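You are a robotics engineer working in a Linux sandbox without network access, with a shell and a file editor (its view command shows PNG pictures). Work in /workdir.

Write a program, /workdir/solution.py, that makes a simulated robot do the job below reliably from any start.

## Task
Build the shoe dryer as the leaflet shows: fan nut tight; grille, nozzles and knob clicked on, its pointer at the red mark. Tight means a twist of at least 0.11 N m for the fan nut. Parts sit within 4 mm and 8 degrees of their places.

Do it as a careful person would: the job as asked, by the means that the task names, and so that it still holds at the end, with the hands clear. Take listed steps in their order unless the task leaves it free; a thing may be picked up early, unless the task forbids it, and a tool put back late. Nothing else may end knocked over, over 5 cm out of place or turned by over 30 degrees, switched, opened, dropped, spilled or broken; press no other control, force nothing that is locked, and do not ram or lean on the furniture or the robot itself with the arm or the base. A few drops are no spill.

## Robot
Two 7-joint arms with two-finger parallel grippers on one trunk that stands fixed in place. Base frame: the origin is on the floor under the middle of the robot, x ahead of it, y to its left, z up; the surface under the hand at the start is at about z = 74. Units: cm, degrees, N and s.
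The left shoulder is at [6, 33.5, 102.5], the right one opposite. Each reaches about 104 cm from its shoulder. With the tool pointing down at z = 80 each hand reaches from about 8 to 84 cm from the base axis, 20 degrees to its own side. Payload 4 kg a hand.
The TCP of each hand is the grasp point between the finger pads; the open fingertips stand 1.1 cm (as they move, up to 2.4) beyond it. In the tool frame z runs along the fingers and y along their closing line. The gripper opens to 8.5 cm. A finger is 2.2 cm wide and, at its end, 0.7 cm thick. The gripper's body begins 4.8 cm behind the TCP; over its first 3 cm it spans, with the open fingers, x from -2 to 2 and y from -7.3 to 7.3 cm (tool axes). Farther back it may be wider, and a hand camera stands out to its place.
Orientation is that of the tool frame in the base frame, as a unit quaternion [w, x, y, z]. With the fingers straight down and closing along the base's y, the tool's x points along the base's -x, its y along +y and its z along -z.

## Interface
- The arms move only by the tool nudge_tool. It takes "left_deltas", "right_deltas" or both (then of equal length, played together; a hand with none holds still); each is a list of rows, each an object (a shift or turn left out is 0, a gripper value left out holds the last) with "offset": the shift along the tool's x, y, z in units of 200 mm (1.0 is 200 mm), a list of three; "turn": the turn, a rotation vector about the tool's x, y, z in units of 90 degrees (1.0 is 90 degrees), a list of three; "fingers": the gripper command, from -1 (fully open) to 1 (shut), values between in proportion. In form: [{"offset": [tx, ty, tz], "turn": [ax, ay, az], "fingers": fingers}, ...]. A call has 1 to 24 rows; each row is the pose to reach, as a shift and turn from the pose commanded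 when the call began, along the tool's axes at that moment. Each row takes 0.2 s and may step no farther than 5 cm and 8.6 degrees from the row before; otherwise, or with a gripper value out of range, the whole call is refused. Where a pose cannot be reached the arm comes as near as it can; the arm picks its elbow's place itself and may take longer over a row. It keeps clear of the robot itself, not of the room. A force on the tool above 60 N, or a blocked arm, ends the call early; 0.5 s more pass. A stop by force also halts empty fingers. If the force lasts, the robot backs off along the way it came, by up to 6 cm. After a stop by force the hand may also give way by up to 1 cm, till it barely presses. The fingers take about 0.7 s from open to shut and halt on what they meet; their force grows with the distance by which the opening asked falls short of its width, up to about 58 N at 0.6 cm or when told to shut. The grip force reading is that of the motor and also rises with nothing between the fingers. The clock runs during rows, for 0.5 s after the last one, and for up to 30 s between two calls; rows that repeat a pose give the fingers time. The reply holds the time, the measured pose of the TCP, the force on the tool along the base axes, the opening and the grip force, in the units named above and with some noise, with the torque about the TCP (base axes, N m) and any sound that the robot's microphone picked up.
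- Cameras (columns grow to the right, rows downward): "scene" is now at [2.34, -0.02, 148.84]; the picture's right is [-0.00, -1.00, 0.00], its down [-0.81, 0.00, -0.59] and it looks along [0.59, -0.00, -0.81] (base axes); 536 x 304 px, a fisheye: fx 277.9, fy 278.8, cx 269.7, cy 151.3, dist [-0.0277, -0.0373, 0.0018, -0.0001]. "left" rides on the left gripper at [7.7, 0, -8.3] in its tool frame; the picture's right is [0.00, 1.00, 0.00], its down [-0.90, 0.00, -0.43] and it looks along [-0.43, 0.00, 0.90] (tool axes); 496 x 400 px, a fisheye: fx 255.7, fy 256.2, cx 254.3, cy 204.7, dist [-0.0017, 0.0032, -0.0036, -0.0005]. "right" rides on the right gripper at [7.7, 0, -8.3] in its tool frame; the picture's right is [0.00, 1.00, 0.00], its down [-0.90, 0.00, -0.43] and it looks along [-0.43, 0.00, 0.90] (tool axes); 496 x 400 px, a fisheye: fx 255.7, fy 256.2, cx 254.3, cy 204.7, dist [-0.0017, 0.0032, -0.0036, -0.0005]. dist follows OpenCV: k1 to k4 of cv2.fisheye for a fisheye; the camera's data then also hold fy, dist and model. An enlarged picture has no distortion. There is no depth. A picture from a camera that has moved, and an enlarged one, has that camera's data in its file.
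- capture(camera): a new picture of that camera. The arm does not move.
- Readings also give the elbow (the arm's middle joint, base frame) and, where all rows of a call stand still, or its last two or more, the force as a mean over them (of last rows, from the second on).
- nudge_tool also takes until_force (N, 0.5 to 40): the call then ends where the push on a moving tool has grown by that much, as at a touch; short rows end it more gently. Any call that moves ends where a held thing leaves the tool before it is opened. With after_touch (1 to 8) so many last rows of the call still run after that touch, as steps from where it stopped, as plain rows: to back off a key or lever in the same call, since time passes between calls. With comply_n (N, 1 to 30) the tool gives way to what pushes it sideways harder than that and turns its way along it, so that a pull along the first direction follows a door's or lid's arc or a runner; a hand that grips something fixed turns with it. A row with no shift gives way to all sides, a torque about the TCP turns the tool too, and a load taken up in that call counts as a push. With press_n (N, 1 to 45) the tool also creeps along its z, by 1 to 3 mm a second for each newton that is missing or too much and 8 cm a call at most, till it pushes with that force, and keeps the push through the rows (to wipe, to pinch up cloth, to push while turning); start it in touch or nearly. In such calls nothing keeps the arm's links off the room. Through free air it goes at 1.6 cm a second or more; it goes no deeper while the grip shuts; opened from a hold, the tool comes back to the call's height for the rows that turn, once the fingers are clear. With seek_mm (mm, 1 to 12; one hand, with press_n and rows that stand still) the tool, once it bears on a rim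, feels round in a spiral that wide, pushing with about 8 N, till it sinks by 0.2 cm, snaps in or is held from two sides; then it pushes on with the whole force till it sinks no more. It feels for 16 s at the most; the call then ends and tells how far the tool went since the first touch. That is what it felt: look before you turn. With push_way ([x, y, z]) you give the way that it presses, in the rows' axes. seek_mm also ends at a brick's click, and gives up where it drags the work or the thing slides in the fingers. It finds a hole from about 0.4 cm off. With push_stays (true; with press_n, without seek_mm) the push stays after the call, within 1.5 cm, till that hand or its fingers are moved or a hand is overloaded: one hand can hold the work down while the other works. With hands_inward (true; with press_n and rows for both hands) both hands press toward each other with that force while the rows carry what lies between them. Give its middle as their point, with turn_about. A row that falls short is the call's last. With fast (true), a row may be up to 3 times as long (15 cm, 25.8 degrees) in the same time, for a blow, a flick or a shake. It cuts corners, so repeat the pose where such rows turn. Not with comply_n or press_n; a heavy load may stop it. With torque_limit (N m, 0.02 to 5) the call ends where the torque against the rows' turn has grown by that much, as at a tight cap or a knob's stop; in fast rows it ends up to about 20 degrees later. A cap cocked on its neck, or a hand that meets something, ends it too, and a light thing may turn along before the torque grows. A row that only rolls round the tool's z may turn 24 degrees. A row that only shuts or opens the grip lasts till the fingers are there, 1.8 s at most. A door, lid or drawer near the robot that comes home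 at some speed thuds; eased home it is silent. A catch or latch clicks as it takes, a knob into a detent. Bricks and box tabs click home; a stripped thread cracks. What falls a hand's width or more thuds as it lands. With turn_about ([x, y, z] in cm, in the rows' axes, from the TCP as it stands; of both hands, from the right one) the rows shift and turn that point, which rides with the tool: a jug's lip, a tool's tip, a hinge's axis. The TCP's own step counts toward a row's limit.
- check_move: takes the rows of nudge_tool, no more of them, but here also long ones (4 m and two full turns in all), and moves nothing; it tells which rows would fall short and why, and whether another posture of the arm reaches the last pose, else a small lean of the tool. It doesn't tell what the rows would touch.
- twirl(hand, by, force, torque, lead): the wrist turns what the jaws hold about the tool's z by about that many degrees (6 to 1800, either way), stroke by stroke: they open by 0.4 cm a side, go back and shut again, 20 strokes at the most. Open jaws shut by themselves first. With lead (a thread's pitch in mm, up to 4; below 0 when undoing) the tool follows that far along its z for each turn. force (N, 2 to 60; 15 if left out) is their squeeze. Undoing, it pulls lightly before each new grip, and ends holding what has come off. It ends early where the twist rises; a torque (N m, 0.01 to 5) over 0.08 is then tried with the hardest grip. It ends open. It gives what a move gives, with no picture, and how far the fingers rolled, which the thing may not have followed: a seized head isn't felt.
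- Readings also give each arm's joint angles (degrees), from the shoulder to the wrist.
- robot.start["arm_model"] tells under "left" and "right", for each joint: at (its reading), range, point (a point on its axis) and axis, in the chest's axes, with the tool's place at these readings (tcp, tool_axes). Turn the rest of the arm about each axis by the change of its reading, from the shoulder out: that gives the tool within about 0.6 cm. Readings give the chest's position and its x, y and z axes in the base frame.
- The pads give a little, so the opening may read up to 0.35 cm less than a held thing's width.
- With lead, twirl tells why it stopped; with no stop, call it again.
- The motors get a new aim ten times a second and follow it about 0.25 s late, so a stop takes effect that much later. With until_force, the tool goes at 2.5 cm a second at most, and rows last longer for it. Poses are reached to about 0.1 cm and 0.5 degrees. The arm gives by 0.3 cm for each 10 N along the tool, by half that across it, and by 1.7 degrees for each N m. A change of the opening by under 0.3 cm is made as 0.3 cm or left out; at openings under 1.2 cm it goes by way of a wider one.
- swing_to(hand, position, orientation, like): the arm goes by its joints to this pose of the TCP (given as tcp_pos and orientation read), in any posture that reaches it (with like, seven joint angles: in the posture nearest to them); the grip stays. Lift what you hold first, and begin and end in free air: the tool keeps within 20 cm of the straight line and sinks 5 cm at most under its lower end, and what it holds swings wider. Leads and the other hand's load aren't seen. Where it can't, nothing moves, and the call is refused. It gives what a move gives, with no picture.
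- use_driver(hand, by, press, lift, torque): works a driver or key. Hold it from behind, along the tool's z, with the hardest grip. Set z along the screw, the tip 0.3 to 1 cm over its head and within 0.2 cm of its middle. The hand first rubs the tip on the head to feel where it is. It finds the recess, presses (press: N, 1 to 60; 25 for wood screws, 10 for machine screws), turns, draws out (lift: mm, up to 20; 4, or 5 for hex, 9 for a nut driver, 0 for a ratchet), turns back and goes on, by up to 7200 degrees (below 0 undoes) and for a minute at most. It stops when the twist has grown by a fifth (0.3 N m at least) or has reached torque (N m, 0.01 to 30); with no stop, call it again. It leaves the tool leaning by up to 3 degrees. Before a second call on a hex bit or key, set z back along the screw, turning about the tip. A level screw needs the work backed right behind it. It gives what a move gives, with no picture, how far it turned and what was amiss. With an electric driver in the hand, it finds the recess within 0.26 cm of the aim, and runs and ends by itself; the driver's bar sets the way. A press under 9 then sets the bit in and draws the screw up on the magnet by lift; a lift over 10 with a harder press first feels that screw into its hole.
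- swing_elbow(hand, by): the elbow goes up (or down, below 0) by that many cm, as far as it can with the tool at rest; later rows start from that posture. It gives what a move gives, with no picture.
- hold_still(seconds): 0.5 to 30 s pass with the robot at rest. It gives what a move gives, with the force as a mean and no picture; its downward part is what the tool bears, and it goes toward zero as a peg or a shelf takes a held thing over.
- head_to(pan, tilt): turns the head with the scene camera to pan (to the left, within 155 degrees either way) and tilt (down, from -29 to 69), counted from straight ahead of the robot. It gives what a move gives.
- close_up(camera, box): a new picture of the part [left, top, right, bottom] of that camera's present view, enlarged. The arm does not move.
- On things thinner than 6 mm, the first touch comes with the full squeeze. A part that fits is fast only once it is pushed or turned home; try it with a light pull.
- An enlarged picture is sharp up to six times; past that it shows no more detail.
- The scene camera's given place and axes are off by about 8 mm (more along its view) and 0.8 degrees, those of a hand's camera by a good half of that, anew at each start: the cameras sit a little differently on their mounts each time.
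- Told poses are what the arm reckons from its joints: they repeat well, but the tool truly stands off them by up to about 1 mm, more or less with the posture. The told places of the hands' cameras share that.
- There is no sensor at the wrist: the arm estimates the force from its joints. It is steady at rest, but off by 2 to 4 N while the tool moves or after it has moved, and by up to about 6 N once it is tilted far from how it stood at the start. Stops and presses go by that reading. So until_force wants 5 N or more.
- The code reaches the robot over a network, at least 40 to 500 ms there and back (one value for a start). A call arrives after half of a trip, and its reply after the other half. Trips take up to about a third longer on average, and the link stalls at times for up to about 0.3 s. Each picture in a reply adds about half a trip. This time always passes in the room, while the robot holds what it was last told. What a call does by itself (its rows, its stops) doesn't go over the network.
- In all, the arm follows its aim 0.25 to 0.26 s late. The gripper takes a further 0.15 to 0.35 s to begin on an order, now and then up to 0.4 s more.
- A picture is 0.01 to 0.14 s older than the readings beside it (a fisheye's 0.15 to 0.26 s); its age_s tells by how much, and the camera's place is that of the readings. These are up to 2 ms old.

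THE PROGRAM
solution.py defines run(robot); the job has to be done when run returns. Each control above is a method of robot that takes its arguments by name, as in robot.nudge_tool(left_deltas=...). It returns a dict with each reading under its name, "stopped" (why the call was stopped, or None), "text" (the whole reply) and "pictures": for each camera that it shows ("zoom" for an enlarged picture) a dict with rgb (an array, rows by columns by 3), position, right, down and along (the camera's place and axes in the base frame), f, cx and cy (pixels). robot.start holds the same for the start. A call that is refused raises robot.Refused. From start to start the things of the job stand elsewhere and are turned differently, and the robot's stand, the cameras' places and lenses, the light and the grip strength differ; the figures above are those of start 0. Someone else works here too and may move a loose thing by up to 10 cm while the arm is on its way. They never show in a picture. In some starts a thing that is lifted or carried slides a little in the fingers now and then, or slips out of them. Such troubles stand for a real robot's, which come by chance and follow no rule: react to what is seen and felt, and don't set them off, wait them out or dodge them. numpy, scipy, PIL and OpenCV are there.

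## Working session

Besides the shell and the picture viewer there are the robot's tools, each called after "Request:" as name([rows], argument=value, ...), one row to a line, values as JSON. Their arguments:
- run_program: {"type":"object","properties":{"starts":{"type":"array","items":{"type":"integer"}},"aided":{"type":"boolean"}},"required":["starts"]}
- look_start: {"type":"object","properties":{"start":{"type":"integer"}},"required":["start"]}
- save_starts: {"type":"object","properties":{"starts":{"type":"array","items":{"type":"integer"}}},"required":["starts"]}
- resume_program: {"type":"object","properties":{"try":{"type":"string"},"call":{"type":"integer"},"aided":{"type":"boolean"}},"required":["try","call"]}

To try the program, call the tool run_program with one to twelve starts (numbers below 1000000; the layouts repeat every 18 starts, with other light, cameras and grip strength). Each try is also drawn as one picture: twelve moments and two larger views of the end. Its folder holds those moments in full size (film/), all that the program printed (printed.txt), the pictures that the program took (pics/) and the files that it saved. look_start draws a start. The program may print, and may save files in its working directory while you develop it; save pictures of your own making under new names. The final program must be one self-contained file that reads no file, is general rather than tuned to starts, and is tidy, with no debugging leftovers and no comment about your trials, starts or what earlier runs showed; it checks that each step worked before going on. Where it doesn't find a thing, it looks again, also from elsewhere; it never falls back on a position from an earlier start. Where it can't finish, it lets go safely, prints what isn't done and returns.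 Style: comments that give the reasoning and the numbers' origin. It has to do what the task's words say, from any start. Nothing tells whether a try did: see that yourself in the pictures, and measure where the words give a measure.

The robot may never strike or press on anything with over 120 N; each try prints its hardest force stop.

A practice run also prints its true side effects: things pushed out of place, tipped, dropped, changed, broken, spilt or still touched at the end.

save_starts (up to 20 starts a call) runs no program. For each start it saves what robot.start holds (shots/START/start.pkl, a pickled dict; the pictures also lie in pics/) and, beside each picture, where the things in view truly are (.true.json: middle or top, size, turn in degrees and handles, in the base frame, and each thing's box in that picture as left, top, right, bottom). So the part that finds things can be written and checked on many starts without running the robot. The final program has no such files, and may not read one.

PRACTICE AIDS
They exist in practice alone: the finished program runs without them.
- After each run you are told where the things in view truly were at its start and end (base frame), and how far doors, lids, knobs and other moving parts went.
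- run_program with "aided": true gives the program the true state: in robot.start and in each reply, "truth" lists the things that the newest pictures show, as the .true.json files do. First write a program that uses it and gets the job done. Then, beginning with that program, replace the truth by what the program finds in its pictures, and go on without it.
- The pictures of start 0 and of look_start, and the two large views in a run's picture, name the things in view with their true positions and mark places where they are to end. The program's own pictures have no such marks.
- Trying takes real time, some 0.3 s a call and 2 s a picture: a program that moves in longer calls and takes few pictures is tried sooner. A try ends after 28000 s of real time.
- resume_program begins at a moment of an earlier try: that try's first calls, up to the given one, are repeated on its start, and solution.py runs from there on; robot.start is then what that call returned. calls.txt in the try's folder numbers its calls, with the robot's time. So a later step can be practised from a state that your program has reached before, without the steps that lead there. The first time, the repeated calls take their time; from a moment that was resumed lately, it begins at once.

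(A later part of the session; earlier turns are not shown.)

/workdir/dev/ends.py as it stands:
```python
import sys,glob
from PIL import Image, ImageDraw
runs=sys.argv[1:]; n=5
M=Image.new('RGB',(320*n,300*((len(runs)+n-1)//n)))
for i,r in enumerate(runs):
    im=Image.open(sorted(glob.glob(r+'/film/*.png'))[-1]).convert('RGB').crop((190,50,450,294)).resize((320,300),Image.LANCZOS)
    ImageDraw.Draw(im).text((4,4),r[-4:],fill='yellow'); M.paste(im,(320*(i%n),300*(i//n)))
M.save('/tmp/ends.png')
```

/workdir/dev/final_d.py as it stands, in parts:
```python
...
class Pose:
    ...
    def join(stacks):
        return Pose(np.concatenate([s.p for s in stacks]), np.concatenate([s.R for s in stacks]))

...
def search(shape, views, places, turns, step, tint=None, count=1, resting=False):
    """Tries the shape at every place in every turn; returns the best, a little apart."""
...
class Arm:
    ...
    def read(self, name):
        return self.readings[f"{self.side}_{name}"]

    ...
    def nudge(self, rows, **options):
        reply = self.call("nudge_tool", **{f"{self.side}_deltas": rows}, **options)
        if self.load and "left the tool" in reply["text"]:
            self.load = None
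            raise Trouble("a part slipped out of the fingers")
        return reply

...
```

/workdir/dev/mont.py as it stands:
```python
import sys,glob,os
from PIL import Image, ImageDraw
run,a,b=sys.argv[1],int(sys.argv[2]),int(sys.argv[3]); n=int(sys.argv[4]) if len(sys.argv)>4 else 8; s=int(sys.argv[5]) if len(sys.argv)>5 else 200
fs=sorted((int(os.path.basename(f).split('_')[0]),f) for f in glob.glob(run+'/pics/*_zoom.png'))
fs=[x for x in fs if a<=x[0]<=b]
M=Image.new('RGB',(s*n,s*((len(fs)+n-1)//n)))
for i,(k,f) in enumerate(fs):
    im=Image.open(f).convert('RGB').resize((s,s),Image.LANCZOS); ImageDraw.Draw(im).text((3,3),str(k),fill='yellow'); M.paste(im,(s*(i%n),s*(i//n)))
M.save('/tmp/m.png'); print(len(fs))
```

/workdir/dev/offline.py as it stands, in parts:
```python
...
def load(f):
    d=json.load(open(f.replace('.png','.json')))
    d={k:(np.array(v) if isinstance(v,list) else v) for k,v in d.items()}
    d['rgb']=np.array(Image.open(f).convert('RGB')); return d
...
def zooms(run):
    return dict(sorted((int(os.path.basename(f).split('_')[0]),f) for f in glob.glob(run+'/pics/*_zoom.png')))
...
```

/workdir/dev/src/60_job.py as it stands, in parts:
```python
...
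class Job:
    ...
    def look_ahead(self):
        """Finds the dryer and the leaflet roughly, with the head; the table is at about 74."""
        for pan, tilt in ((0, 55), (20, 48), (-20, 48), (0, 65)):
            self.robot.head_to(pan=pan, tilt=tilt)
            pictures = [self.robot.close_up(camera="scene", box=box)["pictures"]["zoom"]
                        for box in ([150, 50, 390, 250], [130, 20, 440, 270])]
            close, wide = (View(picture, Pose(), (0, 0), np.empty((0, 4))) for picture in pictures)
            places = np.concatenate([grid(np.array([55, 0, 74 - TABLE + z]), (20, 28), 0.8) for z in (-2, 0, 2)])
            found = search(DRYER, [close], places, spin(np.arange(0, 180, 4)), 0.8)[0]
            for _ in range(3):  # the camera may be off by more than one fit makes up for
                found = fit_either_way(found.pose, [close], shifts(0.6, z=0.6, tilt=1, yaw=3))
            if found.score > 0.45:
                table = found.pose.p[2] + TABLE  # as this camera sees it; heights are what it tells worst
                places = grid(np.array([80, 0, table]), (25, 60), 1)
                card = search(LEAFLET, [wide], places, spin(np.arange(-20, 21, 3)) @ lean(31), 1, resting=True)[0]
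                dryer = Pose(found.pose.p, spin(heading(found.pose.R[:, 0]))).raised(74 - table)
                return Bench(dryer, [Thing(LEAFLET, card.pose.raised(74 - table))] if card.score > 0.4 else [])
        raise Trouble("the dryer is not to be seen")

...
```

Request:
run_program(starts=[2030,2031,2032,2033,2034,2035,2036,2037,2038,2039,2040,2041])

```text
start 2030: the program ran to its end; ended at 1010 s after 439 calls; force stops 0; side effects: none; picture: runs/039_start2030/film.png
truly, at the start (base frame, cm): fan wheel middle [56.5, -25.5, 76.3], turned -90.0 degrees; dust filter middle [33.4, -38.9, 75.9], turned -40.0 degrees; scent cartridge middle [48.6, -23.9, 77.4], turned 130.0 degrees; lint strainer middle [37.5, 19.0, 75.6], turned -90.0 degrees; long air pipe middle [62.6, 42.4, 81.9], turned 1.0 degrees; lint strainer middle [37.5, 26.0, 75.6], turned -90.0 degrees; long air pipe middle [57.5, 26.0, 81.9], turned -90.0 degrees; lint strainer middle [37.5, 33.0, 75.6], turned -90.0 degrees; short air pipe middle [57.5, 19.0, 79.4], turned -90.0 degrees; lint strainer middle [37.5, 40.0, 75.6], turned -90.0 degrees; short air pipe middle [53.9, 42.6, 79.4], turned -166.0 degrees; fan nut middle [35.2, -21.0, 75.5], turned 11.0 degrees; fan grille middle [56.3, -40.2, 76.7], turned -105.0 degrees; timer knob middle [41.9, -28.0, 75.9], turned -102.0 degrees; blue shoe nozzle middle [47.0, 19.0, 78.0], turned -90.0 degrees; blue shoe nozzle middle [47.0, 34.0, 78.0], turned -90.0 degrees
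truly, at the end (base frame, cm): fan wheel middle [49.1, -2.0, 78.2], turned -81.0 degrees; dust filter middle [49.2, -2.0, 82.0], turned 2.0 degrees; scent cartridge middle [58.8, -1.9, 80.4], turned 90.0 degrees; lint strainer middle [57.7, -12.8, 78.6], turned -136.0 degrees; long air pipe middle [57.6, -12.8, 86.4], turned -88.0 degrees; lint strainer middle [57.6, 8.8, 78.6], turned -90.0 degrees; long air pipe middle [57.6, 8.8, 86.4], turned -106.0 degrees; lint strainer middle [40.7, 8.8, 78.6], turned -105.0 degrees; short air pipe middle [40.6, 8.9, 83.9], turned -90.0 degrees; lint strainer middle [40.6, -12.8, 78.6], turned -180.0 degrees; short air pipe middle [40.7, -12.7, 83.9], turned 115.0 degrees; fan nut middle [49.2, -2.0, 80.3], turned 80.0 degrees; fan grille middle [49.2, -2.0, 83.6], turned -59.0 degrees; timer knob middle [39.4, -2.0, 81.5], turned -89.0 degrees; blue shoe nozzle middle [57.6, -12.8, 95.0], turned -150.0 degrees; blue shoe nozzle middle [57.6, 8.8, 95.0], turned 165.0 degrees
The shoe dryer is built.

start 2031: the program ran to its end; ended at 945 s after 430 calls; force stops 0; side effects: none; picture: runs/039_start2031/film.png
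truly, at the start (base frame, cm): fan wheel middle [50.0, -24.0, 76.3], turned -81.0 degrees; dust filter middle [28.4, -34.7, 75.9], turned 159.0 degrees; scent cartridge middle [38.7, -36.3, 77.4], turned -69.0 degrees; lint strainer middle [37.5, 19.0, 75.6], turned -90.0 degrees; long air pipe middle [57.5, 40.0, 81.9], turned -90.0 degrees; lint strainer middle [37.5, 26.0, 75.6], turned -90.0 degrees; long air pipe middle [57.5, 26.0, 81.9], turned -90.0 degrees; lint strainer middle [37.5, 33.0, 75.6], turned -90.0 degrees; short air pipe middle [57.5, 19.0, 79.4], turned -90.0 degrees; lint strainer middle [37.5, 40.0, 75.6], turned -90.0 degrees; short air pipe middle [57.5, 33.0, 79.4], turned -90.0 degrees; fan nut middle [39.5, -22.0, 75.5], turned -169.0 degrees; fan grille middle [55.5, -39.5, 76.7], turned -90.0 degrees; timer knob middle [39.6, -27.6, 75.9], turned -72.0 degrees; blue shoe nozzle middle [47.0, 19.0, 78.0], turned -90.0 degrees; blue shoe nozzle middle [47.0, 34.0, 78.0], turned -90.0 degrees
truly, at the end (base frame, cm): fan wheel middle [49.1, -2.0, 78.2], turned -67.0 degrees; dust filter middle [49.2, -2.0, 82.1], turned -175.0 degrees; scent cartridge middle [58.8, -1.9, 80.4], turned -90.0 degrees; lint strainer middle [57.6, -12.7, 78.6], turned -136.0 degrees; long air pipe middle [57.5, 8.8, 86.4], turned -135.0 degrees; lint strainer middle [57.6, 8.9, 78.6], turned -92.0 degrees; long air pipe middle [57.6, -12.8, 86.4], turned -165.0 degrees; lint strainer middle [40.6, 8.8, 78.6], turned -103.0 degrees; short air pipe middle [40.5, 8.9, 83.9], turned -90.0 degrees; lint strainer middle [40.6, -12.7, 78.6], turned 163.0 degrees; short air pipe middle [40.6, -12.7, 83.9], turned -150.0 degrees; fan nut middle [49.1, -2.0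, 80.3], turned -137.0 degrees; fan grille middle [49.1, -2.0, 83.6], turned -60.0 degrees; timer knob middle [39.3, -2.0, 81.5], turned -89.0 degrees; blue shoe nozzle middle [57.6, -12.8, 95.0], turned -150.0 degrees; blue shoe nozzle middle [57.6, 8.8, 95.0], turned 165.0 degrees
The shoe dryer is built.

start 2032: the program ran to its end; ended at 947 s after 429 calls; force stops 0; side effects: none; picture: runs/039_start2032/film.png
truly, at the start (base frame, cm): fan wheel middle [61.5, -35.5, 76.3], turned -90.0 degrees; dust filter middle [47.9, -39.6, 75.9], turned 77.0 degrees; scent cartridge middle [34.9, -37.8, 77.4], turned -122.0 degrees; lint strainer middle [42.5, 9.0, 75.6], turned -90.0 degrees; long air pipe middle [62.5, 30.0, 81.9], turned -90.0 degrees; lint strainer middle [42.5, 16.0, 75.6], turned -90.0 degrees; long air pipe middle [62.5, 16.0, 81.9], turned -90.0 degrees; lint strainer middle [42.5, 23.0, 75.6], turned -90.0 degrees; short air pipe middle [62.5, 9.0, 79.4], turned -90.0 degrees; lint strainer middle [38.1, 31.1, 75.6], turned -113.0 degrees; short air pipe middle [62.5, 23.0, 79.4], turned -90.0 degrees; fan nut middle [34.4, -46.8, 75.5], turned -45.0 degrees; fan grille middle [60.5, -49.5, 76.7], turned -90.0 degrees; timer knob middle [47.4, -56.4, 75.9], turned -116.0 degrees; blue shoe nozzle middle [52.0, 9.0, 78.0], turned -90.0 degrees; blue shoe nozzle middle [52.0, 24.0, 78.0], turned -90.0 degrees
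truly, at the end (base frame, cm): fan wheel middle [54.1, -11.9, 78.2], turned -60.0 degrees; dust filter middle [54.1, -12.0, 82.1], turned 120.0 degrees; scent cartridge middle [63.8, -11.9, 80.4], turned -90.0 degrees; lint strainer middle [45.7, -22.8, 78.6], turned -135.0 degrees; long air pipe middle [62.6, -1.2, 86.4], turned -120.0 degrees; lint strainer middle [62.6, -22.8, 78.6], turned -119.0 degrees; long air pipe middle [62.6, -22.8, 86.4], turned -120.0 degrees; lint strainer middle [62.6, -1.2, 78.6], turned -105.0 degrees; short air pipe middle [45.6, -1.1, 83.9], turned -90.0 degrees; lint strainer middle [45.6, -1.2, 78.6], turned -150.0 degrees; short air pipe middle [45.6, -22.8, 83.9], turned -135.0 degrees; fan grille middle [54.1, -12.0, 83.6], turned -45.0 degrees; timer knob middle [44.3, -12.0, 81.5], turned -90.0 degrees; blue shoe nozzle middle [62.6, -22.8, 95.0], turned -150.0 degrees; blue shoe nozzle middle [62.6, -1.2, 95.0], turned -135.0 degrees; orange shoe nozzle middle [45.6, -1.1, 90.0], turned -135.0 degrees
The shoe dryer is built.

start 2033: the program ran to its end; ended at 1052 s after 512 calls; force stops 0; side effects: none; picture: runs/039_start2033/film.png
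truly, at the start (base frame, cm): fan wheel middle [61.5, -20.5, 76.3], turned -90.0 degrees; dust filter middle [49.5, -21.0, 75.9], turned -90.0 degrees; scent cartridge middle [44.1, -33.6, 77.4], turned -64.0 degrees; lint strainer middle [42.5, 24.0, 75.6], turned -90.0 degrees; long air pipe middle [62.5, 45.0, 81.9], turned -90.0 degrees; lint strainer middle [42.5, 31.0, 75.6], turned -90.0 degrees; long air pipe middle [62.5, 31.0, 81.9], turned -90.0 degrees; lint strainer middle [42.5, 38.0, 75.6], turned -90.0 degrees; short air pipe middle [62.5, 24.0, 79.4], turned -90.0 degrees; lint strainer middle [42.5, 45.0, 75.6], turned -90.0 degrees; short air pipe middle [62.5, 38.0, 79.4], turned -90.0 degrees; fan nut middle [40.1, -27.4, 75.5], turned 104.0 degrees; fan grille middle [62.7, -36.5, 76.7], turned 85.0 degrees; timer knob middle [52.1, -38.6, 75.9], turned -160.0 degrees; blue shoe nozzle middle [52.0, 24.0, 78.0], turned -90.0 degrees; blue shoe nozzle middle [52.0, 39.0, 78.0], turned -90.0 degrees
truly, at the end (base frame, cm): fan wheel middle [54.1, 3.0, 78.2], turned -80.0 degrees; dust filter middle [54.1, 3.1, 82.1], turned -62.0 degrees; scent cartridge middle [63.8, 3.1, 80.4], turned -90.0 degrees; lint strainer middle [62.7, -7.8, 78.6], turned -120.0 degrees; long air pipe middle [62.6, -7.8, 86.4], turned -165.0 degrees; lint strainer middle [45.6, 13.9, 78.6], turned -106.0 degrees; long air pipe middle [62.6, 13.9, 86.4], turned -106.0 degrees; lint strainer middle [45.6, -7.7, 78.6], turned -166.0 degrees; short air pipe middle [45.6, 13.9, 83.9], turned 180.0 degrees; lint strainer middle [62.6, 13.9, 78.6], turned -111.0 degrees; short air pipe middle [45.6, -7.7, 83.9], turned -136.0 degrees; fan nut middle [54.2, 3.1,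 80.3], turned 171.0 degrees; fan grille middle [54.2, 3.1, 83.6], turned 112.0 degrees; timer knob middle [44.4, 3.0, 81.5], turned -89.0 degrees; blue shoe nozzle middle [62.6, -7.8, 95.0], turned -120.0 degrees; blue shoe nozzle middle [62.6, 13.9, 95.0], turned -180.0 degrees
Trouble: the fingers did not get the grille.
Trouble: a part slipped out of the fingers.
The shoe dryer is built.

start 2034: the program ran to its end; ended at 2488 s after 906 calls; force stops 0; side effects: none; picture: runs/039_start2034/film.png
truly, at the start (base frame, cm): fan wheel middle [65.2, -33.7, 76.3], turned -180.0 degrees; dust filter middle [54.5, -31.0, 75.9], turned -90.0 degrees; scent cartridge middle [41.8, -28.1, 77.4], turned 73.0 degrees; lint strainer middle [47.5, 14.0, 75.6], turned -90.0 degrees; long air pipe middle [67.5, 35.0, 81.9], turned -90.0 degrees; lint strainer middle [47.5, 21.0, 75.6], turned -90.0 degrees; long air pipe middle [67.5, 21.0, 81.9], turned -90.0 degrees; lint strainer middle [47.5, 28.0, 75.6], turned -90.0 degrees; short air pipe middle [67.5, 14.0, 79.4], turned -90.0 degrees; lint strainer middle [47.5, 35.0, 75.6], turned -90.0 degrees; short air pipe middle [67.5, 28.0, 79.4], turned -90.0 degrees; fan nut middle [37.8, -40.0, 75.5], turned -140.0 degrees; fan grille middle [64.5, -46.7, 76.7], turned -111.0 degrees; timer knob middle [46.8, -44.6, 75.9], turned 7.0 degrees; blue shoe nozzle middle [57.0, 14.0, 78.0], turned -90.0 degrees; blue shoe nozzle middle [57.0, 29.0, 78.0], turned -90.0 degrees
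truly, at the end (base frame, cm): fan wheel middle [59.1, -7.0, 78.2], turned -150.0 degrees; dust filter middle [59.1, -7.0, 82.1], turned -62.0 degrees; scent cartridge middle [68.8, -7.0, 80.4], turned 90.0 degrees; lint strainer middle [67.5, 3.9, 78.6], turned 1.0 degrees; long air pipe middle [67.6, 3.8, 86.4], turned -119.0 degrees; lint strainer middle [67.6, -17.8, 78.6], turned -120.0 degrees; long air pipe middle [67.6, -17.8, 86.4], turned -150.0 degrees; lint strainer middle [50.6, -17.7, 78.6], turned -16.0 degrees; short air pipe middle [50.7, 3.9, 83.9], turned -75.0 degrees; lint strainer middle [50.6, 3.9, 78.6], turned -105.0 degrees; short air pipe middle [50.7, -17.8, 83.9], turned -136.0 degrees; fan nut middle [59.1, -7.0, 80.3], turned -95.0 degrees; fan grille middle [59.1, -7.0, 83.6], turned -66.0 degrees; timer knob middle [49.3, -7.0, 81.5], turned -90.0 degrees; blue shoe nozzle middle [67.6, -17.8, 95.0], turned -135.0 degrees; blue shoe nozzle middle [68.5, 3.3, 95.7], turned -46.0 degrees
Trouble: the blue nozzle is not home.
Trouble: no blue nozzle is to be seen.
Trouble: no blue nozzle is to be seen.
Trouble: no blue nozzle is to be seen.
Trouble: no blue nozzle is to be seen.
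Trouble: no blue nozzle is to be seen.
Trouble: no blue nozzle is to be seen.
Trouble: the dryer is not to be seen.
Trouble: the dryer is not to be seen.
Trouble: the dryer is not to be seen.
Not done: 1 x blue nozzle not fitted, 2 x orange nozzle not fitted.

start 2035: the program ran to its end; ended at 1134 s after 499 calls; force stops 0; side effects: none; picture: runs/039_start2035/film.png
truly, at the start (base frame, cm): fan wheel middle [55.8, -27.0, 76.3], turned -57.0 degrees; dust filter middle [44.5, -26.0, 75.9], turned -90.0 degrees; scent cartridge middle [36.0, -33.6, 77.4], turned -111.0 degrees; lint strainer middle [37.5, 19.0, 75.6], turned -90.0 degrees; long air pipe middle [57.5, 40.0, 81.9], turned -90.0 degrees; lint strainer middle [37.5, 26.0, 75.6], turned -90.0 degrees; long air pipe middle [57.5, 26.0, 81.9], turned -90.0 degrees; lint strainer middle [37.5, 33.0, 75.6], turned -90.0 degrees; short air pipe middle [57.5, 19.0, 79.4], turned -90.0 degrees; lint strainer middle [34.4, 41.4, 75.6], turned 35.0 degrees; short air pipe middle [57.5, 33.0, 79.4], turned -90.0 degrees; fan nut middle [30.3, -32.3, 75.5], turned 167.0 degrees; fan grille middle [55.5, -39.5, 76.7], turned -90.0 degrees; timer knob middle [38.9, -41.5, 75.9], turned 10.0 degrees; blue shoe nozzle middle [47.0, 19.0, 78.0], turned -90.0 degrees; blue shoe nozzle middle [47.0, 34.0, 78.0], turned -90.0 degrees
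truly, at the end (base frame, cm): fan wheel middle [49.1, -2.0, 78.2], turned 7.0 degrees; dust filter middle [49.2, -2.0, 82.1], turned -72.0 degrees; scent cartridge middle [58.8, -1.9, 80.4], turned -90.0 degrees; lint strainer middle [57.6, -12.8, 78.6], turned -136.0 degrees; long air pipe middle [57.6, 8.8, 86.4], turned -135.0 degrees; lint strainer middle [57.6, 8.8, 78.6], turned -90.0 degrees; long air pipe middle [57.6, -12.8, 86.4], turned -165.0 degrees; lint strainer middle [40.6, -12.7, 78.6], turned -135.0 degrees; short air pipe middle [40.6, 8.9, 83.9], turned -90.0 degrees; lint strainer middle [40.7, 8.8, 78.6], turned -23.0 degrees; short air pipe middle [40.6, -12.7, 83.9], turned -150.0 degrees; fan nut middle [49.1, -2.0, 80.3], turned 158.0 degrees; fan grille middle [49.1, -2.0, 83.6], turned -60.0 degrees; timer knob middle [39.3, -2.0, 81.5], turned -90.0 degrees; blue shoe nozzle middle [57.6, -12.8, 95.0], turned -135.0 degrees; blue shoe nozzle middle [57.6, 8.8, 95.0], turned 165.0 degrees
Trouble: a part slipped out of the fingers.
The shoe dryer is built.

start 2036: the program ran to its end; ended at 1160 s after 500 calls; force stops 0; side effects: none; picture: runs/039_start2036/film.png
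truly, at the start (base frame, cm): fan wheel middle [55.9, -19.5, 76.3], turned 153.0 degrees; dust filter middle [44.5, -21.0, 75.9], turned -90.0 degrees; scent cartridge middle [27.1, -16.9, 77.4], turned 139.0 degrees; lint strainer middle [37.5, 24.0, 75.6], turned -90.0 degrees; long air pipe middle [57.5, 45.0, 81.9], turned -90.0 degrees; lint strainer middle [37.5, 31.0, 75.6], turned -90.0 degrees; long air pipe middle [57.5, 31.0, 81.9], turned -90.0 degrees; lint strainer middle [37.5, 38.0, 75.6], turned -90.0 degrees; short air pipe middle [57.5, 24.0, 79.4], turned -90.0 degrees; lint strainer middle [37.5, 45.0, 75.6], turned -90.0 degrees; short air pipe middle [57.5, 38.0, 79.4], turned -90.0 degrees; fan nut middle [37.7, -32.1, 75.5], turned 24.0 degrees; fan grille middle [55.5, -34.5, 76.7], turned -90.0 degrees; timer knob middle [33.2, -39.8, 75.9], turned 26.0 degrees; blue shoe nozzle middle [47.0, 24.0, 78.0], turned -90.0 degrees; blue shoe nozzle middle [47.0, 39.0, 78.0], turned -90.0 degrees
truly, at the end (base frame, cm): fan wheel middle [49.0, 3.0, 78.2], turned -176.0 degrees; dust filter middle [49.1, 3.0, 82.0], turned -45.0 degrees; scent cartridge middle [58.8, 2.9, 80.4], turned -90.0 degrees; lint strainer middle [57.6, -7.8, 78.6], turned -119.0 degrees; long air pipe middle [57.6, -7.8, 86.4], turned -150.0 degrees; lint strainer middle [40.6, 13.8, 78.6], turned -105.0 degrees; long air pipe middle [57.5, 13.9, 86.4], turned -112.0 degrees; lint strainer middle [40.6, -7.7, 78.6], turned -166.0 degrees; short air pipe middle [40.6, 13.8, 83.9], turned -165.0 degrees; lint strainer middle [57.6, 13.9, 78.6], turned -135.0 degrees; short air pipe middle [40.6, -7.7, 83.9], turned -136.0 degrees; fan grille middle [49.1, 3.0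, 83.6], turned -41.0 degrees; timer knob middle [39.3, 3.0, 81.5], turned -90.0 degrees; blue shoe nozzle middle [57.6, -7.8, 95.1], turned -120.0 degrees; blue shoe nozzle middle [57.6, 13.9, 95.0], turned -180.0 degrees; orange shoe nozzle middle [40.6, -7.7, 90.0], turned -150.0 degrees
Trouble: the fingers did not get the fan wheel.
Trouble: a part slipped out of the fingers.
The shoe dryer is built.

start 2037: the program ran to its end; ended at 991 s after 460 calls; force stops 0; side effects: none; picture: runs/039_start2037/film.png
truly, at the start (base frame, cm): fan wheel middle [68.7, -15.5, 76.3], turned -179.0 degrees; dust filter middle [54.5, -16.0, 75.9], turned -90.0 degrees; scent cartridge middle [42.2, -13.0, 77.4], turned 142.0 degrees; lint strainer middle [47.5, 29.0, 75.6], turned -90.0 degrees; long air pipe middle [67.5, 50.0, 81.9], turned -90.0 degrees; lint strainer middle [47.5, 36.0, 75.6], turned -90.0 degrees; long air pipe middle [67.5, 36.0, 81.9], turned -90.0 degrees; lint strainer middle [47.5, 43.0, 75.6], turned -90.0 degrees; short air pipe middle [67.5, 29.0, 79.4], turned -90.0 degrees; lint strainer middle [47.5, 50.0, 75.6], turned -90.0 degrees; short air pipe middle [67.5, 43.0, 79.4], turned -90.0 degrees; fan nut middle [57.2, -25.7, 75.5], turned -116.0 degrees; fan grille middle [65.5, -29.5, 76.7], turned -90.0 degrees; timer knob middle [48.7, -33.0, 75.9], turned 151.0 degrees; blue shoe nozzle middle [57.0, 29.0, 78.0], turned -90.0 degrees; blue shoe nozzle middle [57.0, 44.0, 78.0], turned -90.0 degrees
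truly, at the end (base frame, cm): fan wheel middle [59.1, 8.1, 78.2], turned -153.0 degrees; dust filter middle [59.2, 8.0, 82.0], turned -70.0 degrees; scent cartridge middle [68.8, 8.0, 80.4], turned -90.0 degrees; lint strainer middle [67.7, -2.8, 78.6], turned -134.0 degrees; long air pipe middle [67.6, -2.7, 86.4], turned -136.0 degrees; lint strainer middle [50.5, 18.9, 78.6], turned -90.0 degrees; long air pipe middle [67.5, 18.9, 86.4], turned -105.0 degrees; lint strainer middle [50.6, -2.8, 78.6], turned -165.0 degrees; short air pipe middle [50.5, 18.8, 83.9], turned -165.0 degrees; lint strainer middle [67.6, 18.9, 78.6], turned -135.0 degrees; short air pipe middle [50.6, -2.7, 83.9], turned -150.0 degrees; fan nut middle [59.1, 8.0, 80.3], turned -64.0 degrees; fan grille middle [59.1, 8.0, 83.6], turned -76.0 degrees; timer knob middle [49.3, 8.0, 81.5], turned -90.0 degrees; blue shoe nozzle middle [67.6, -2.7, 95.0], turned -46.0 degrees; blue shoe nozzle middle [67.6, 18.9, 95.0], turned -180.0 degrees
The shoe dryer is built.

start 2038: the program ran to its end; ended at 986 s after 451 calls; force stops 0; side effects: none; picture: runs/039_start2038/film.png
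truly, at the start (base frame, cm): fan wheel middle [66.5, -25.5, 76.3], turned -90.0 degrees; dust filter middle [54.5, -26.0, 75.9], turned -90.0 degrees; scent cartridge middle [41.7, -28.0, 77.4], turned 66.0 degrees; lint strainer middle [47.5, 19.0, 75.6], turned -90.0 degrees; long air pipe middle [67.5, 40.0, 81.9], turned -90.0 degrees; lint strainer middle [47.5, 26.0, 75.6], turned -90.0 degrees; long air pipe middle [67.5, 26.0, 81.9], turned -90.0 degrees; lint strainer middle [47.5, 33.0, 75.6], turned -90.0 degrees; short air pipe middle [67.5, 19.0, 79.4], turned -90.0 degrees; lint strainer middle [47.4, 41.3, 75.6], turned -45.0 degrees; short air pipe middle [67.5, 33.0, 79.4], turned -90.0 degrees; fan nut middle [43.1, -36.6, 75.5], turned -138.0 degrees; fan grille middle [64.1, -42.8, 76.7], turned 10.0 degrees; timer knob middle [48.5, -40.8, 75.9], turned 106.0 degrees; blue shoe nozzle middle [57.0, 19.0, 78.0], turned -90.0 degrees; blue shoe nozzle middle [57.0, 34.0, 78.0], turned -90.0 degrees
truly, at the end (base frame, cm): fan wheel middle [59.1, -2.0, 78.2], turned -80.0 degrees; dust filter middle [59.2, -2.0, 82.1], turned -63.0 degrees; scent cartridge middle [68.8, -2.0, 80.4], turned 90.0 degrees; lint strainer middle [67.7, -12.8, 78.6], turned -135.0 degrees; long air pipe middle [67.7, -12.7, 86.4], turned -165.0 degrees; lint strainer middle [50.6, -12.8, 78.6], turned -105.0 degrees; long air pipe middle [67.5, 8.9, 86.4], turned -91.0 degrees; lint strainer middle [50.6, 8.8, 78.6], turned -106.0 degrees; short air pipe middle [50.5, 8.8, 83.9], turned -165.0 degrees; lint strainer middle [67.6, 8.8, 78.6], turned 164.0 degrees; short air pipe middle [50.6, -12.8, 83.9], turned -135.0 degrees; fan nut middle [59.1, -2.0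, 80.3], turned -69.0 degrees; fan grille middle [59.1, -2.0, 83.6], turned 55.0 degrees; timer knob middle [49.3, -2.0, 81.5], turned -90.0 degrees; blue shoe nozzle middle [67.7, -12.7, 95.0], turned -150.0 degrees; blue shoe nozzle middle [67.5, 8.9, 95.0], turned 180.0 degrees
The shoe dryer is built.

start 2039: the program ran to its end; ended at 1109 s after 491 calls; force stops 0; side effects: none; picture: runs/039_start2039/film.png
truly, at the start (base frame, cm): fan wheel middle [56.5, -20.5, 76.3], turned -90.0 degrees; dust filter middle [43.0, -20.4, 75.9], turned -180.0 degrees; scent cartridge middle [32.1, -17.5, 77.4], turned 36.0 degrees; lint strainer middle [31.4, 46.1, 75.6], turned 156.0 degrees; long air pipe middle [60.2, 46.6, 81.9], turned -51.0 degrees; lint strainer middle [37.5, 31.0, 75.6], turned -90.0 degrees; long air pipe middle [57.5, 31.0, 81.9], turned -90.0 degrees; lint strainer middle [37.5, 38.0, 75.6], turned -90.0 degrees; short air pipe middle [57.5, 24.0, 79.4], turned -90.0 degrees; lint strainer middle [37.5, 45.0, 75.6], turned -90.0 degrees; short air pipe middle [57.5, 38.0, 79.4], turned -90.0 degrees; fan nut middle [46.5, -29.3, 75.5], turned 164.0 degrees; fan grille middle [55.5, -34.5, 76.7], turned -90.0 degrees; timer knob middle [38.5, -38.1, 75.9], turned -25.0 degrees; blue shoe nozzle middle [47.0, 24.0, 78.0], turned -90.0 degrees; blue shoe nozzle middle [47.0, 39.0, 78.0], turned -90.0 degrees
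truly, at the end (base frame, cm): fan wheel middle [49.1, 3.0, 78.2], turned -61.0 degrees; dust filter middle [49.1, 3.1, 82.1], turned -161.0 degrees; scent cartridge middle [58.7, 3.1, 80.4], turned 90.0 degrees; lint strainer middle [40.6, 13.8, 78.6], turned 103.0 degrees; long air pipe middle [57.5, -7.8, 86.4], turned -127.0 degrees; lint strainer middle [57.6, -7.7, 78.6], turned -120.0 degrees; long air pipe middle [57.5, 13.9, 86.4], turned -105.0 degrees; lint strainer middle [40.6, -7.8, 78.6], turned -121.0 degrees; short air pipe middle [40.5, 13.9, 83.9], turned -165.0 degrees; lint strainer middle [57.6, 13.8, 78.6], turned -133.0 degrees; short air pipe middle [40.6, -7.7, 83.9], turned -135.0 degrees; fan nut middle [49.1, 3.0, 80.3], turned -144.0 degrees; fan grille middle [49.1, 3.0, 83.6], turned -45.0 degrees; timer knob middle [39.3, 3.0, 81.5], turned -90.0 degrees; blue shoe nozzle middle [57.6, -7.8, 95.0], turned -120.0 degrees; blue shoe nozzle middle [57.6, 13.9, 95.0], turned -179.0 degrees
Trouble: a part slipped out of the fingers.
Trouble: a part slipped out of the fingers.
The shoe dryer is built.

start 2040: the program ran to its end; ended at 1025 s after 427 calls; force stops 0; side effects: none; picture: runs/039_start2040/film.png
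truly, at the start (base frame, cm): fan wheel middle [57.6, -23.4, 76.3], turned -173.0 degrees; dust filter middle [44.5, -26.0, 75.9], turned -90.0 degrees; scent cartridge middle [32.0, -38.1, 77.4], turned 8.0 degrees; lint strainer middle [37.5, 19.0, 75.6], turned -90.0 degrees; long air pipe middle [57.5, 40.0, 81.9], turned -90.0 degrees; lint strainer middle [37.5, 26.0, 75.6], turned -90.0 degrees; long air pipe middle [57.5, 26.0, 81.9], turned -90.0 degrees; lint strainer middle [37.5, 33.0, 75.6], turned -90.0 degrees; short air pipe middle [57.5, 19.0, 79.4], turned -90.0 degrees; lint strainer middle [37.5, 40.0, 75.6], turned -90.0 degrees; short air pipe middle [57.5, 33.0, 79.4], turned -90.0 degrees; fan nut middle [28.1, -31.2, 75.5], turned 131.0 degrees; fan grille middle [53.3, -38.2, 76.7], turned 13.0 degrees; timer knob middle [36.2, -46.6, 75.9], turned 76.0 degrees; blue shoe nozzle middle [47.0, 19.0, 78.0], turned -90.0 degrees; blue shoe nozzle middle [47.0, 34.0, 78.0], turned -90.0 degrees
truly, at the end (base frame, cm): fan wheel middle [49.0, -2.0, 78.2], turned -173.0 degrees; dust filter middle [49.1, -2.0, 82.1], turned -70.0 degrees; scent cartridge middle [58.8, -2.0, 80.4], turned 90.0 degrees; lint strainer middle [57.6, -12.8, 78.6], turned -135.0 degrees; long air pipe middle [57.5, 8.8, 86.4], turned -135.0 degrees; lint strainer middle [57.6, 8.8, 78.6], turned -90.0 degrees; long air pipe middle [57.5, -12.8, 86.4], turned -165.0 degrees; lint strainer middle [40.6, 8.8, 78.6], turned -106.0 degrees; short air pipe middle [40.5, 8.8, 83.9], turned -165.0 degrees; lint strainer middle [40.5, -12.7, 78.6], turned 179.0 degrees; short air pipe middle [40.5, -12.7, 83.9], turned -151.0 degrees; fan grille middle [49.1, -2.0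, 83.6], turned 43.0 degrees; timer knob middle [39.3, -2.0, 81.5], turned -90.0 degrees; blue shoe nozzle middle [57.5, -12.8, 95.0], turned -150.0 degrees; blue shoe nozzle middle [57.5, 8.8, 95.0], turned 165.0 degrees; orange shoe nozzle middle [40.5, -12.7, 90.0], turned -165.0 degrees
The shoe dryer is built.

start 2041: the program ran to its end; ended at 1294 s after 566 calls; force stops 0; side effects: none; picture: runs/039_start2041/film.png
truly, at the start (base frame, cm): fan wheel middle [58.2, -35.8, 76.3], turned -34.0 degrees; dust filter middle [34.1, -44.4, 75.9], turned -78.0 degrees; scent cartridge middle [33.3, -32.1, 77.4], turned 82.0 degrees; lint strainer middle [42.5, 9.0, 75.6], turned -90.0 degrees; long air pipe middle [62.5, 30.0, 81.9], turned -90.0 degrees; lint strainer middle [42.5, 16.0, 75.6], turned -90.0 degrees; long air pipe middle [62.5, 16.0, 81.9], turned -90.0 degrees; lint strainer middle [42.5, 23.0, 75.6], turned -90.0 degrees; short air pipe middle [62.5, 9.0, 79.4], turned -90.0 degrees; lint strainer middle [42.5, 30.0, 75.6], turned -90.0 degrees; short air pipe middle [62.5, 23.0, 79.4], turned -90.0 degrees; fan nut middle [47.0, -33.7, 75.5], turned -144.0 degrees; fan grille middle [60.5, -49.5, 76.7], turned -90.0 degrees; timer knob middle [42.9, -51.9, 75.9], turned 39.0 degrees; blue shoe nozzle middle [52.0, 9.0, 78.0], turned -90.0 degrees; blue shoe nozzle middle [52.0, 24.0, 78.0], turned -90.0 degrees
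truly, at the end (base frame, cm): fan wheel middle [54.1, -12.0, 78.2], turned 5.0 degrees; dust filter middle [54.2, -12.0, 82.1], turned -33.0 degrees; scent cartridge middle [63.8, -11.9, 80.4], turned 90.0 degrees; lint strainer middle [45.6, -22.8, 78.6], turned -115.0 degrees; long air pipe middle [62.6, -1.1, 86.4], turned -115.0 degrees; lint strainer middle [62.7, -22.8, 78.6], turned -119.0 degrees; long air pipe middle [62.6, -22.8, 86.4], turned -120.0 degrees; lint strainer middle [62.6, -1.2, 78.6], turned -105.0 degrees; short air pipe middle [45.6, -1.1, 83.9], turned -90.0 degrees; lint strainer middle [45.7, -1.2, 78.6], turned -134.0 degrees; short air pipe middle [45.6, -22.8, 83.9], turned -135.0 degrees; fan nut middle [54.1, -12.0, 80.3], turned -75.0 degrees; fan grille middle [54.1, -12.0, 83.6], turned -45.0 degrees; timer knob middle [44.3, -12.0, 81.5], turned -90.0 degrees; blue shoe nozzle middle [62.6, -22.8, 95.0], turned -150.0 degrees; blue shoe nozzle middle [62.5, -1.1, 95.0], turned -38.0 degrees
Trouble: the fingers did not get the grille.
Trouble: a part slipped out of the fingers.
Trouble: the strainer has slid too deep between the fingers.
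The shoe dryer is built.
```

```bash
cd /workdir; sed -i 's/n=5/n=6/; s/320/260/g; s/300/244/g' dev/ends.py; python3 dev/ends.py runs/039_start20??; grep -n hold_still runs/039_start2034/calls.txt | tr '\n' ' '; cd dev; python3 -c "
from offline import *
Z=zooms('/workdir/runs/039_start2034'); ks=list(Z); print(len(ks),ks[60:125])"
```

```text
379:379 903.3 s hold_still 447:447 1115.7 s hold_still 524:524 1353.5 s hold_still 603:603 1607.3 s hold_still 679:679 1850.8 s hold_still 755:755 2090.5 s hold_still 842:842 2368.6 s hold_still 863:863 2408.4 s hold_still 884:884 2446.9 s hold_still 905:905 2485.2 s hold_still 276 [332, 342, 345, 351, 359, 364, 370, 384, 388, 395, 414, 419, 423, 425, 427, 429, 433, 435, 437, 439, 443, 448, 450, 452, 454, 458, 460, 462, 464, 466, 469, 474, 476, 478, 480, 484, 486, 488, 490, 496, 498, 500, 502, 506, 508, 510, 512, 515, 520, 522, 524, 526, 530, 532, 535, 538, 540, 542, 544, 547, 550, 554, 556, 558, 560]
```

View /tmp/ends.png

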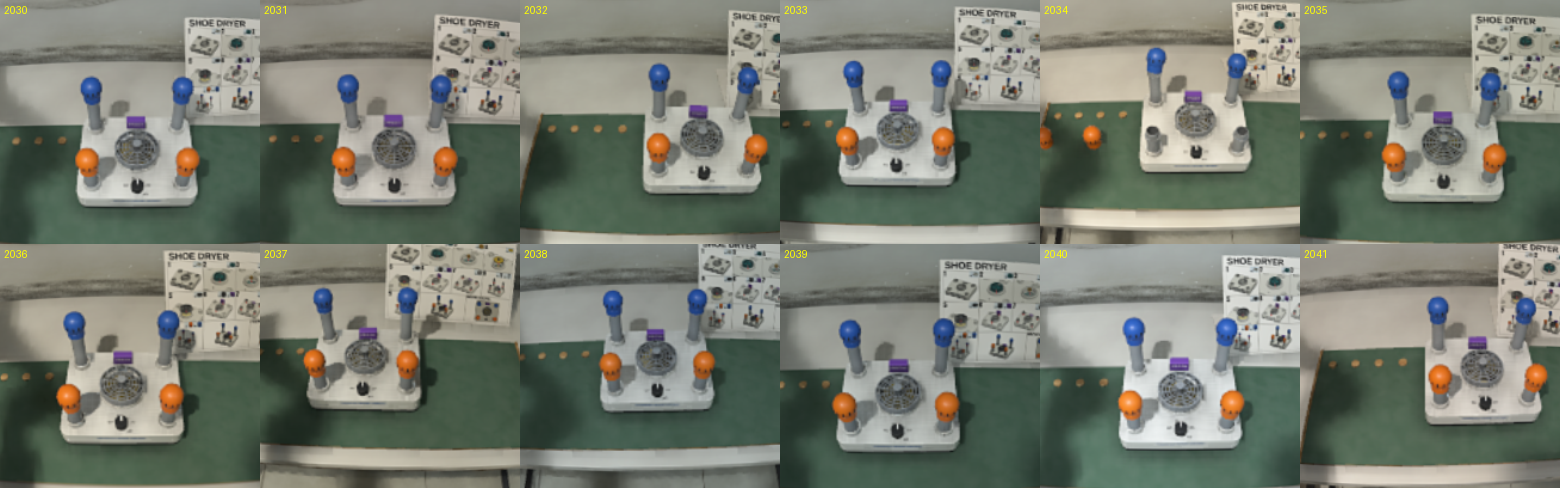

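```bash
cd /workdir; sed -n '352,380p' runs/039_start2034/calls.txt | awk '{printf "%s %s %s | ", $1,$2,$4} END {print ""}' | sed 's/nudge_tool/n/g; s/close_up/C/g'; python3 dev/mont.py runs/039_start2034 384 474 7 225
```

```text
352 845.5 n | 353 846.8 n | 354 851.1 n | 355 851.4 C | 356 854.1 n | 357 855.9 n | 358 873.1 n | 359 874.3 n | 360 875.4 n | 361 876.5 n | 362 877.6 n | 363 878.7 n | 364 879.8 n | 365 880.9 n | 366 881.9 n | 367 883.0 n | 368 884.1 n | 369 885.2 n | 370 886.3 n | 371 888.4 n | 372 890.5 n | 373 890.7 C | 374 893.0 n | 375 894.5 n | 376 897.1 n | 377 899.2 n | 378 899.4 C | 379 903.3 hold_still | 380 904.4 n | 
25
```

View /tmp/m.png

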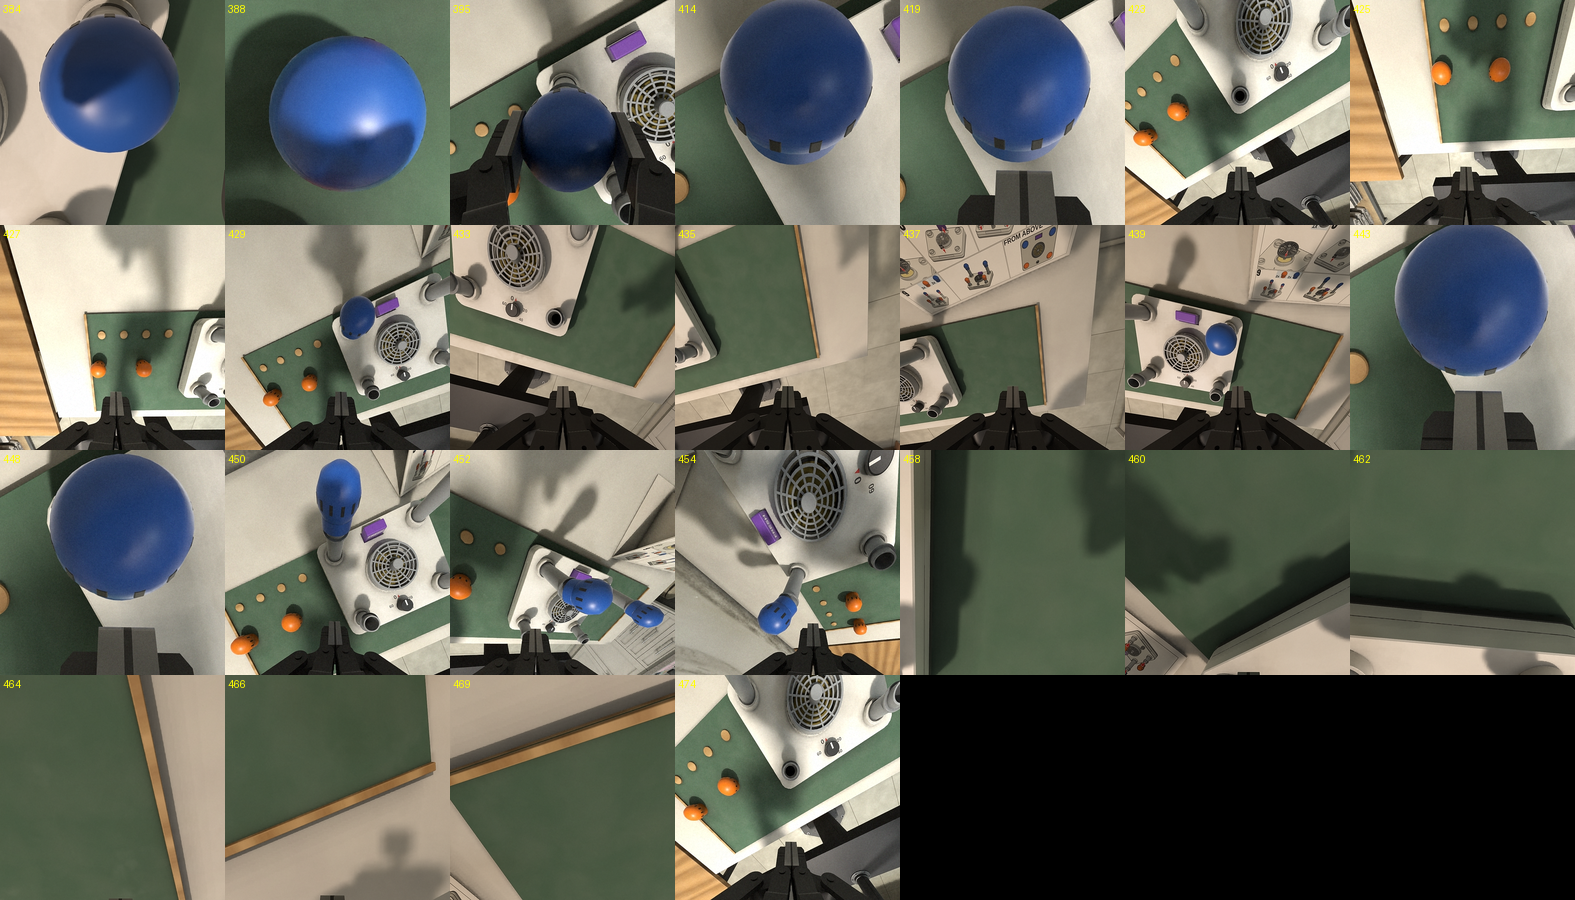

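```bash
cd /workdir; python3 - <<'E'
import glob,re,pickle,collections
C=collections.defaultdict(list)
for f in sorted(glob.glob('runs/0[123]*/log.txt')):
    L=open(f).read().split('\n'); st=None
    for i,l in enumerate(L):
        m=re.search(r'== step (\d+) (.*)',l)
        if m: st=m.group(2)
        if 'seek_mm' in l:
            nx=next((x for x in L[i+1:i+12] if 'inserted' in x or 'TROUBLE' in x),'')
            txt=re.sub(r'[-\d.]+','#',l.split('] ',2)[-1])[:95]
            C[(st,txt)].append(re.sub(r'.*inserted gap (\S+).*home (\w).*',r'\1\2',nx)[-22:] if 'inserted' in nx else 'T')
for k,v in sorted(C.items()): print(k,len(v),v[:8])
E
python3 - <<'E'
import glob,pickle
seen=set()
for f in sorted(glob.glob('/workdir/runs/0[123]*/rec.pkl')):
    try: st,rec=pickle.load(open(f,'rb'))
    except Exception: continue
    for n,k,q in rec:
        if 'seek_mm' in k and isinstance(q,dict):
            import re
            t=' | '.join(l for l in q['text'].split('\n') if not l.startswith(('left_','right_','clock','chest','head')))
            key=re.sub(r'[-\d.]+','#',t)
            if key not in seen and len(seen)<6: seen.add(key); print(t[:330])
E
```

```text
('knob', 'stopped in row # (right hand): it sank and bears again, or is held from two sides; the commande') 1 ['T']
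('long pipe', 'stopped in row # (right hand): it sank and bears again, or is held from two sides; the commande') 1 ['-0.01T']
('strainer', 'stopped in row # (left hand): it sank and bears again, or is held from two sides; the commanded') 7 ['T', '3.16T', '3.38T', '3.35T', '3.23T', '3.20T', '3.28T']
('strainer', 'stopped in row # (right hand): the force on the tool passed its limit at # N (the readings are ') 1 ['3.73T']
left joints allow a turn about the tool's z of: [210.0, -200.0] | the left tool went since the first touch: [-0.17, 0.25, -0.5] | stopped in row 2 (left hand): it sank and bears again, or is held from two sides; the commanded pose is now the measured one
right joints allow a turn about the tool's z of: [190.0, -260.0] | the right tool went since the first touch: [-0.07, -0.04, -0.68] | stopped in row 2 (right hand): it sank and bears again, or is held from two sides; the commanded pose is now the measured one
right joints allow a turn about the tool's z of: [210.0, -210.0] | the right tool went since the first touch: [-0.2, -0.23, 0.03] | stops so far: 1, the hardest at 60 N | stopped in row 2 (right hand): the force on the tool passed its limit at 60 N (the readings are from after the stop); the commanded pose is now the measured on
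left joints allow a turn about the tool's z of: [220.0, -210.0] | the left tool went since the first touch: [-0.05, 0.11, -0.48]
```

```bash
cd /workdir; md5sum solution.py dev/final_d.py; wc -l solution.py dev/src/*.py; ls runs | tail -15
```

```text
561f71a42a0c8ce0ecc4c12580e45894  solution.py
561f71a42a0c8ce0ecc4c12580e45894  dev/final_d.py
  1813 solution.py
    18 dev/src/00_head.py
   228 dev/src/10_geometry.py
   186 dev/src/20_things.py
   301 dev/src/30_vision.py
   213 dev/src/40_arm.py
   416 dev/src/50_bench.py
   451 dev/src/60_job.py
  3626 total
038_start1004
038_start1005
038_start1006
039_start2030
039_start2031
039_start2032
039_start2033
039_start2034
039_start2035
039_start2036
039_start2037
039_start2038
039_start2039
039_start2040
039_start2041
```

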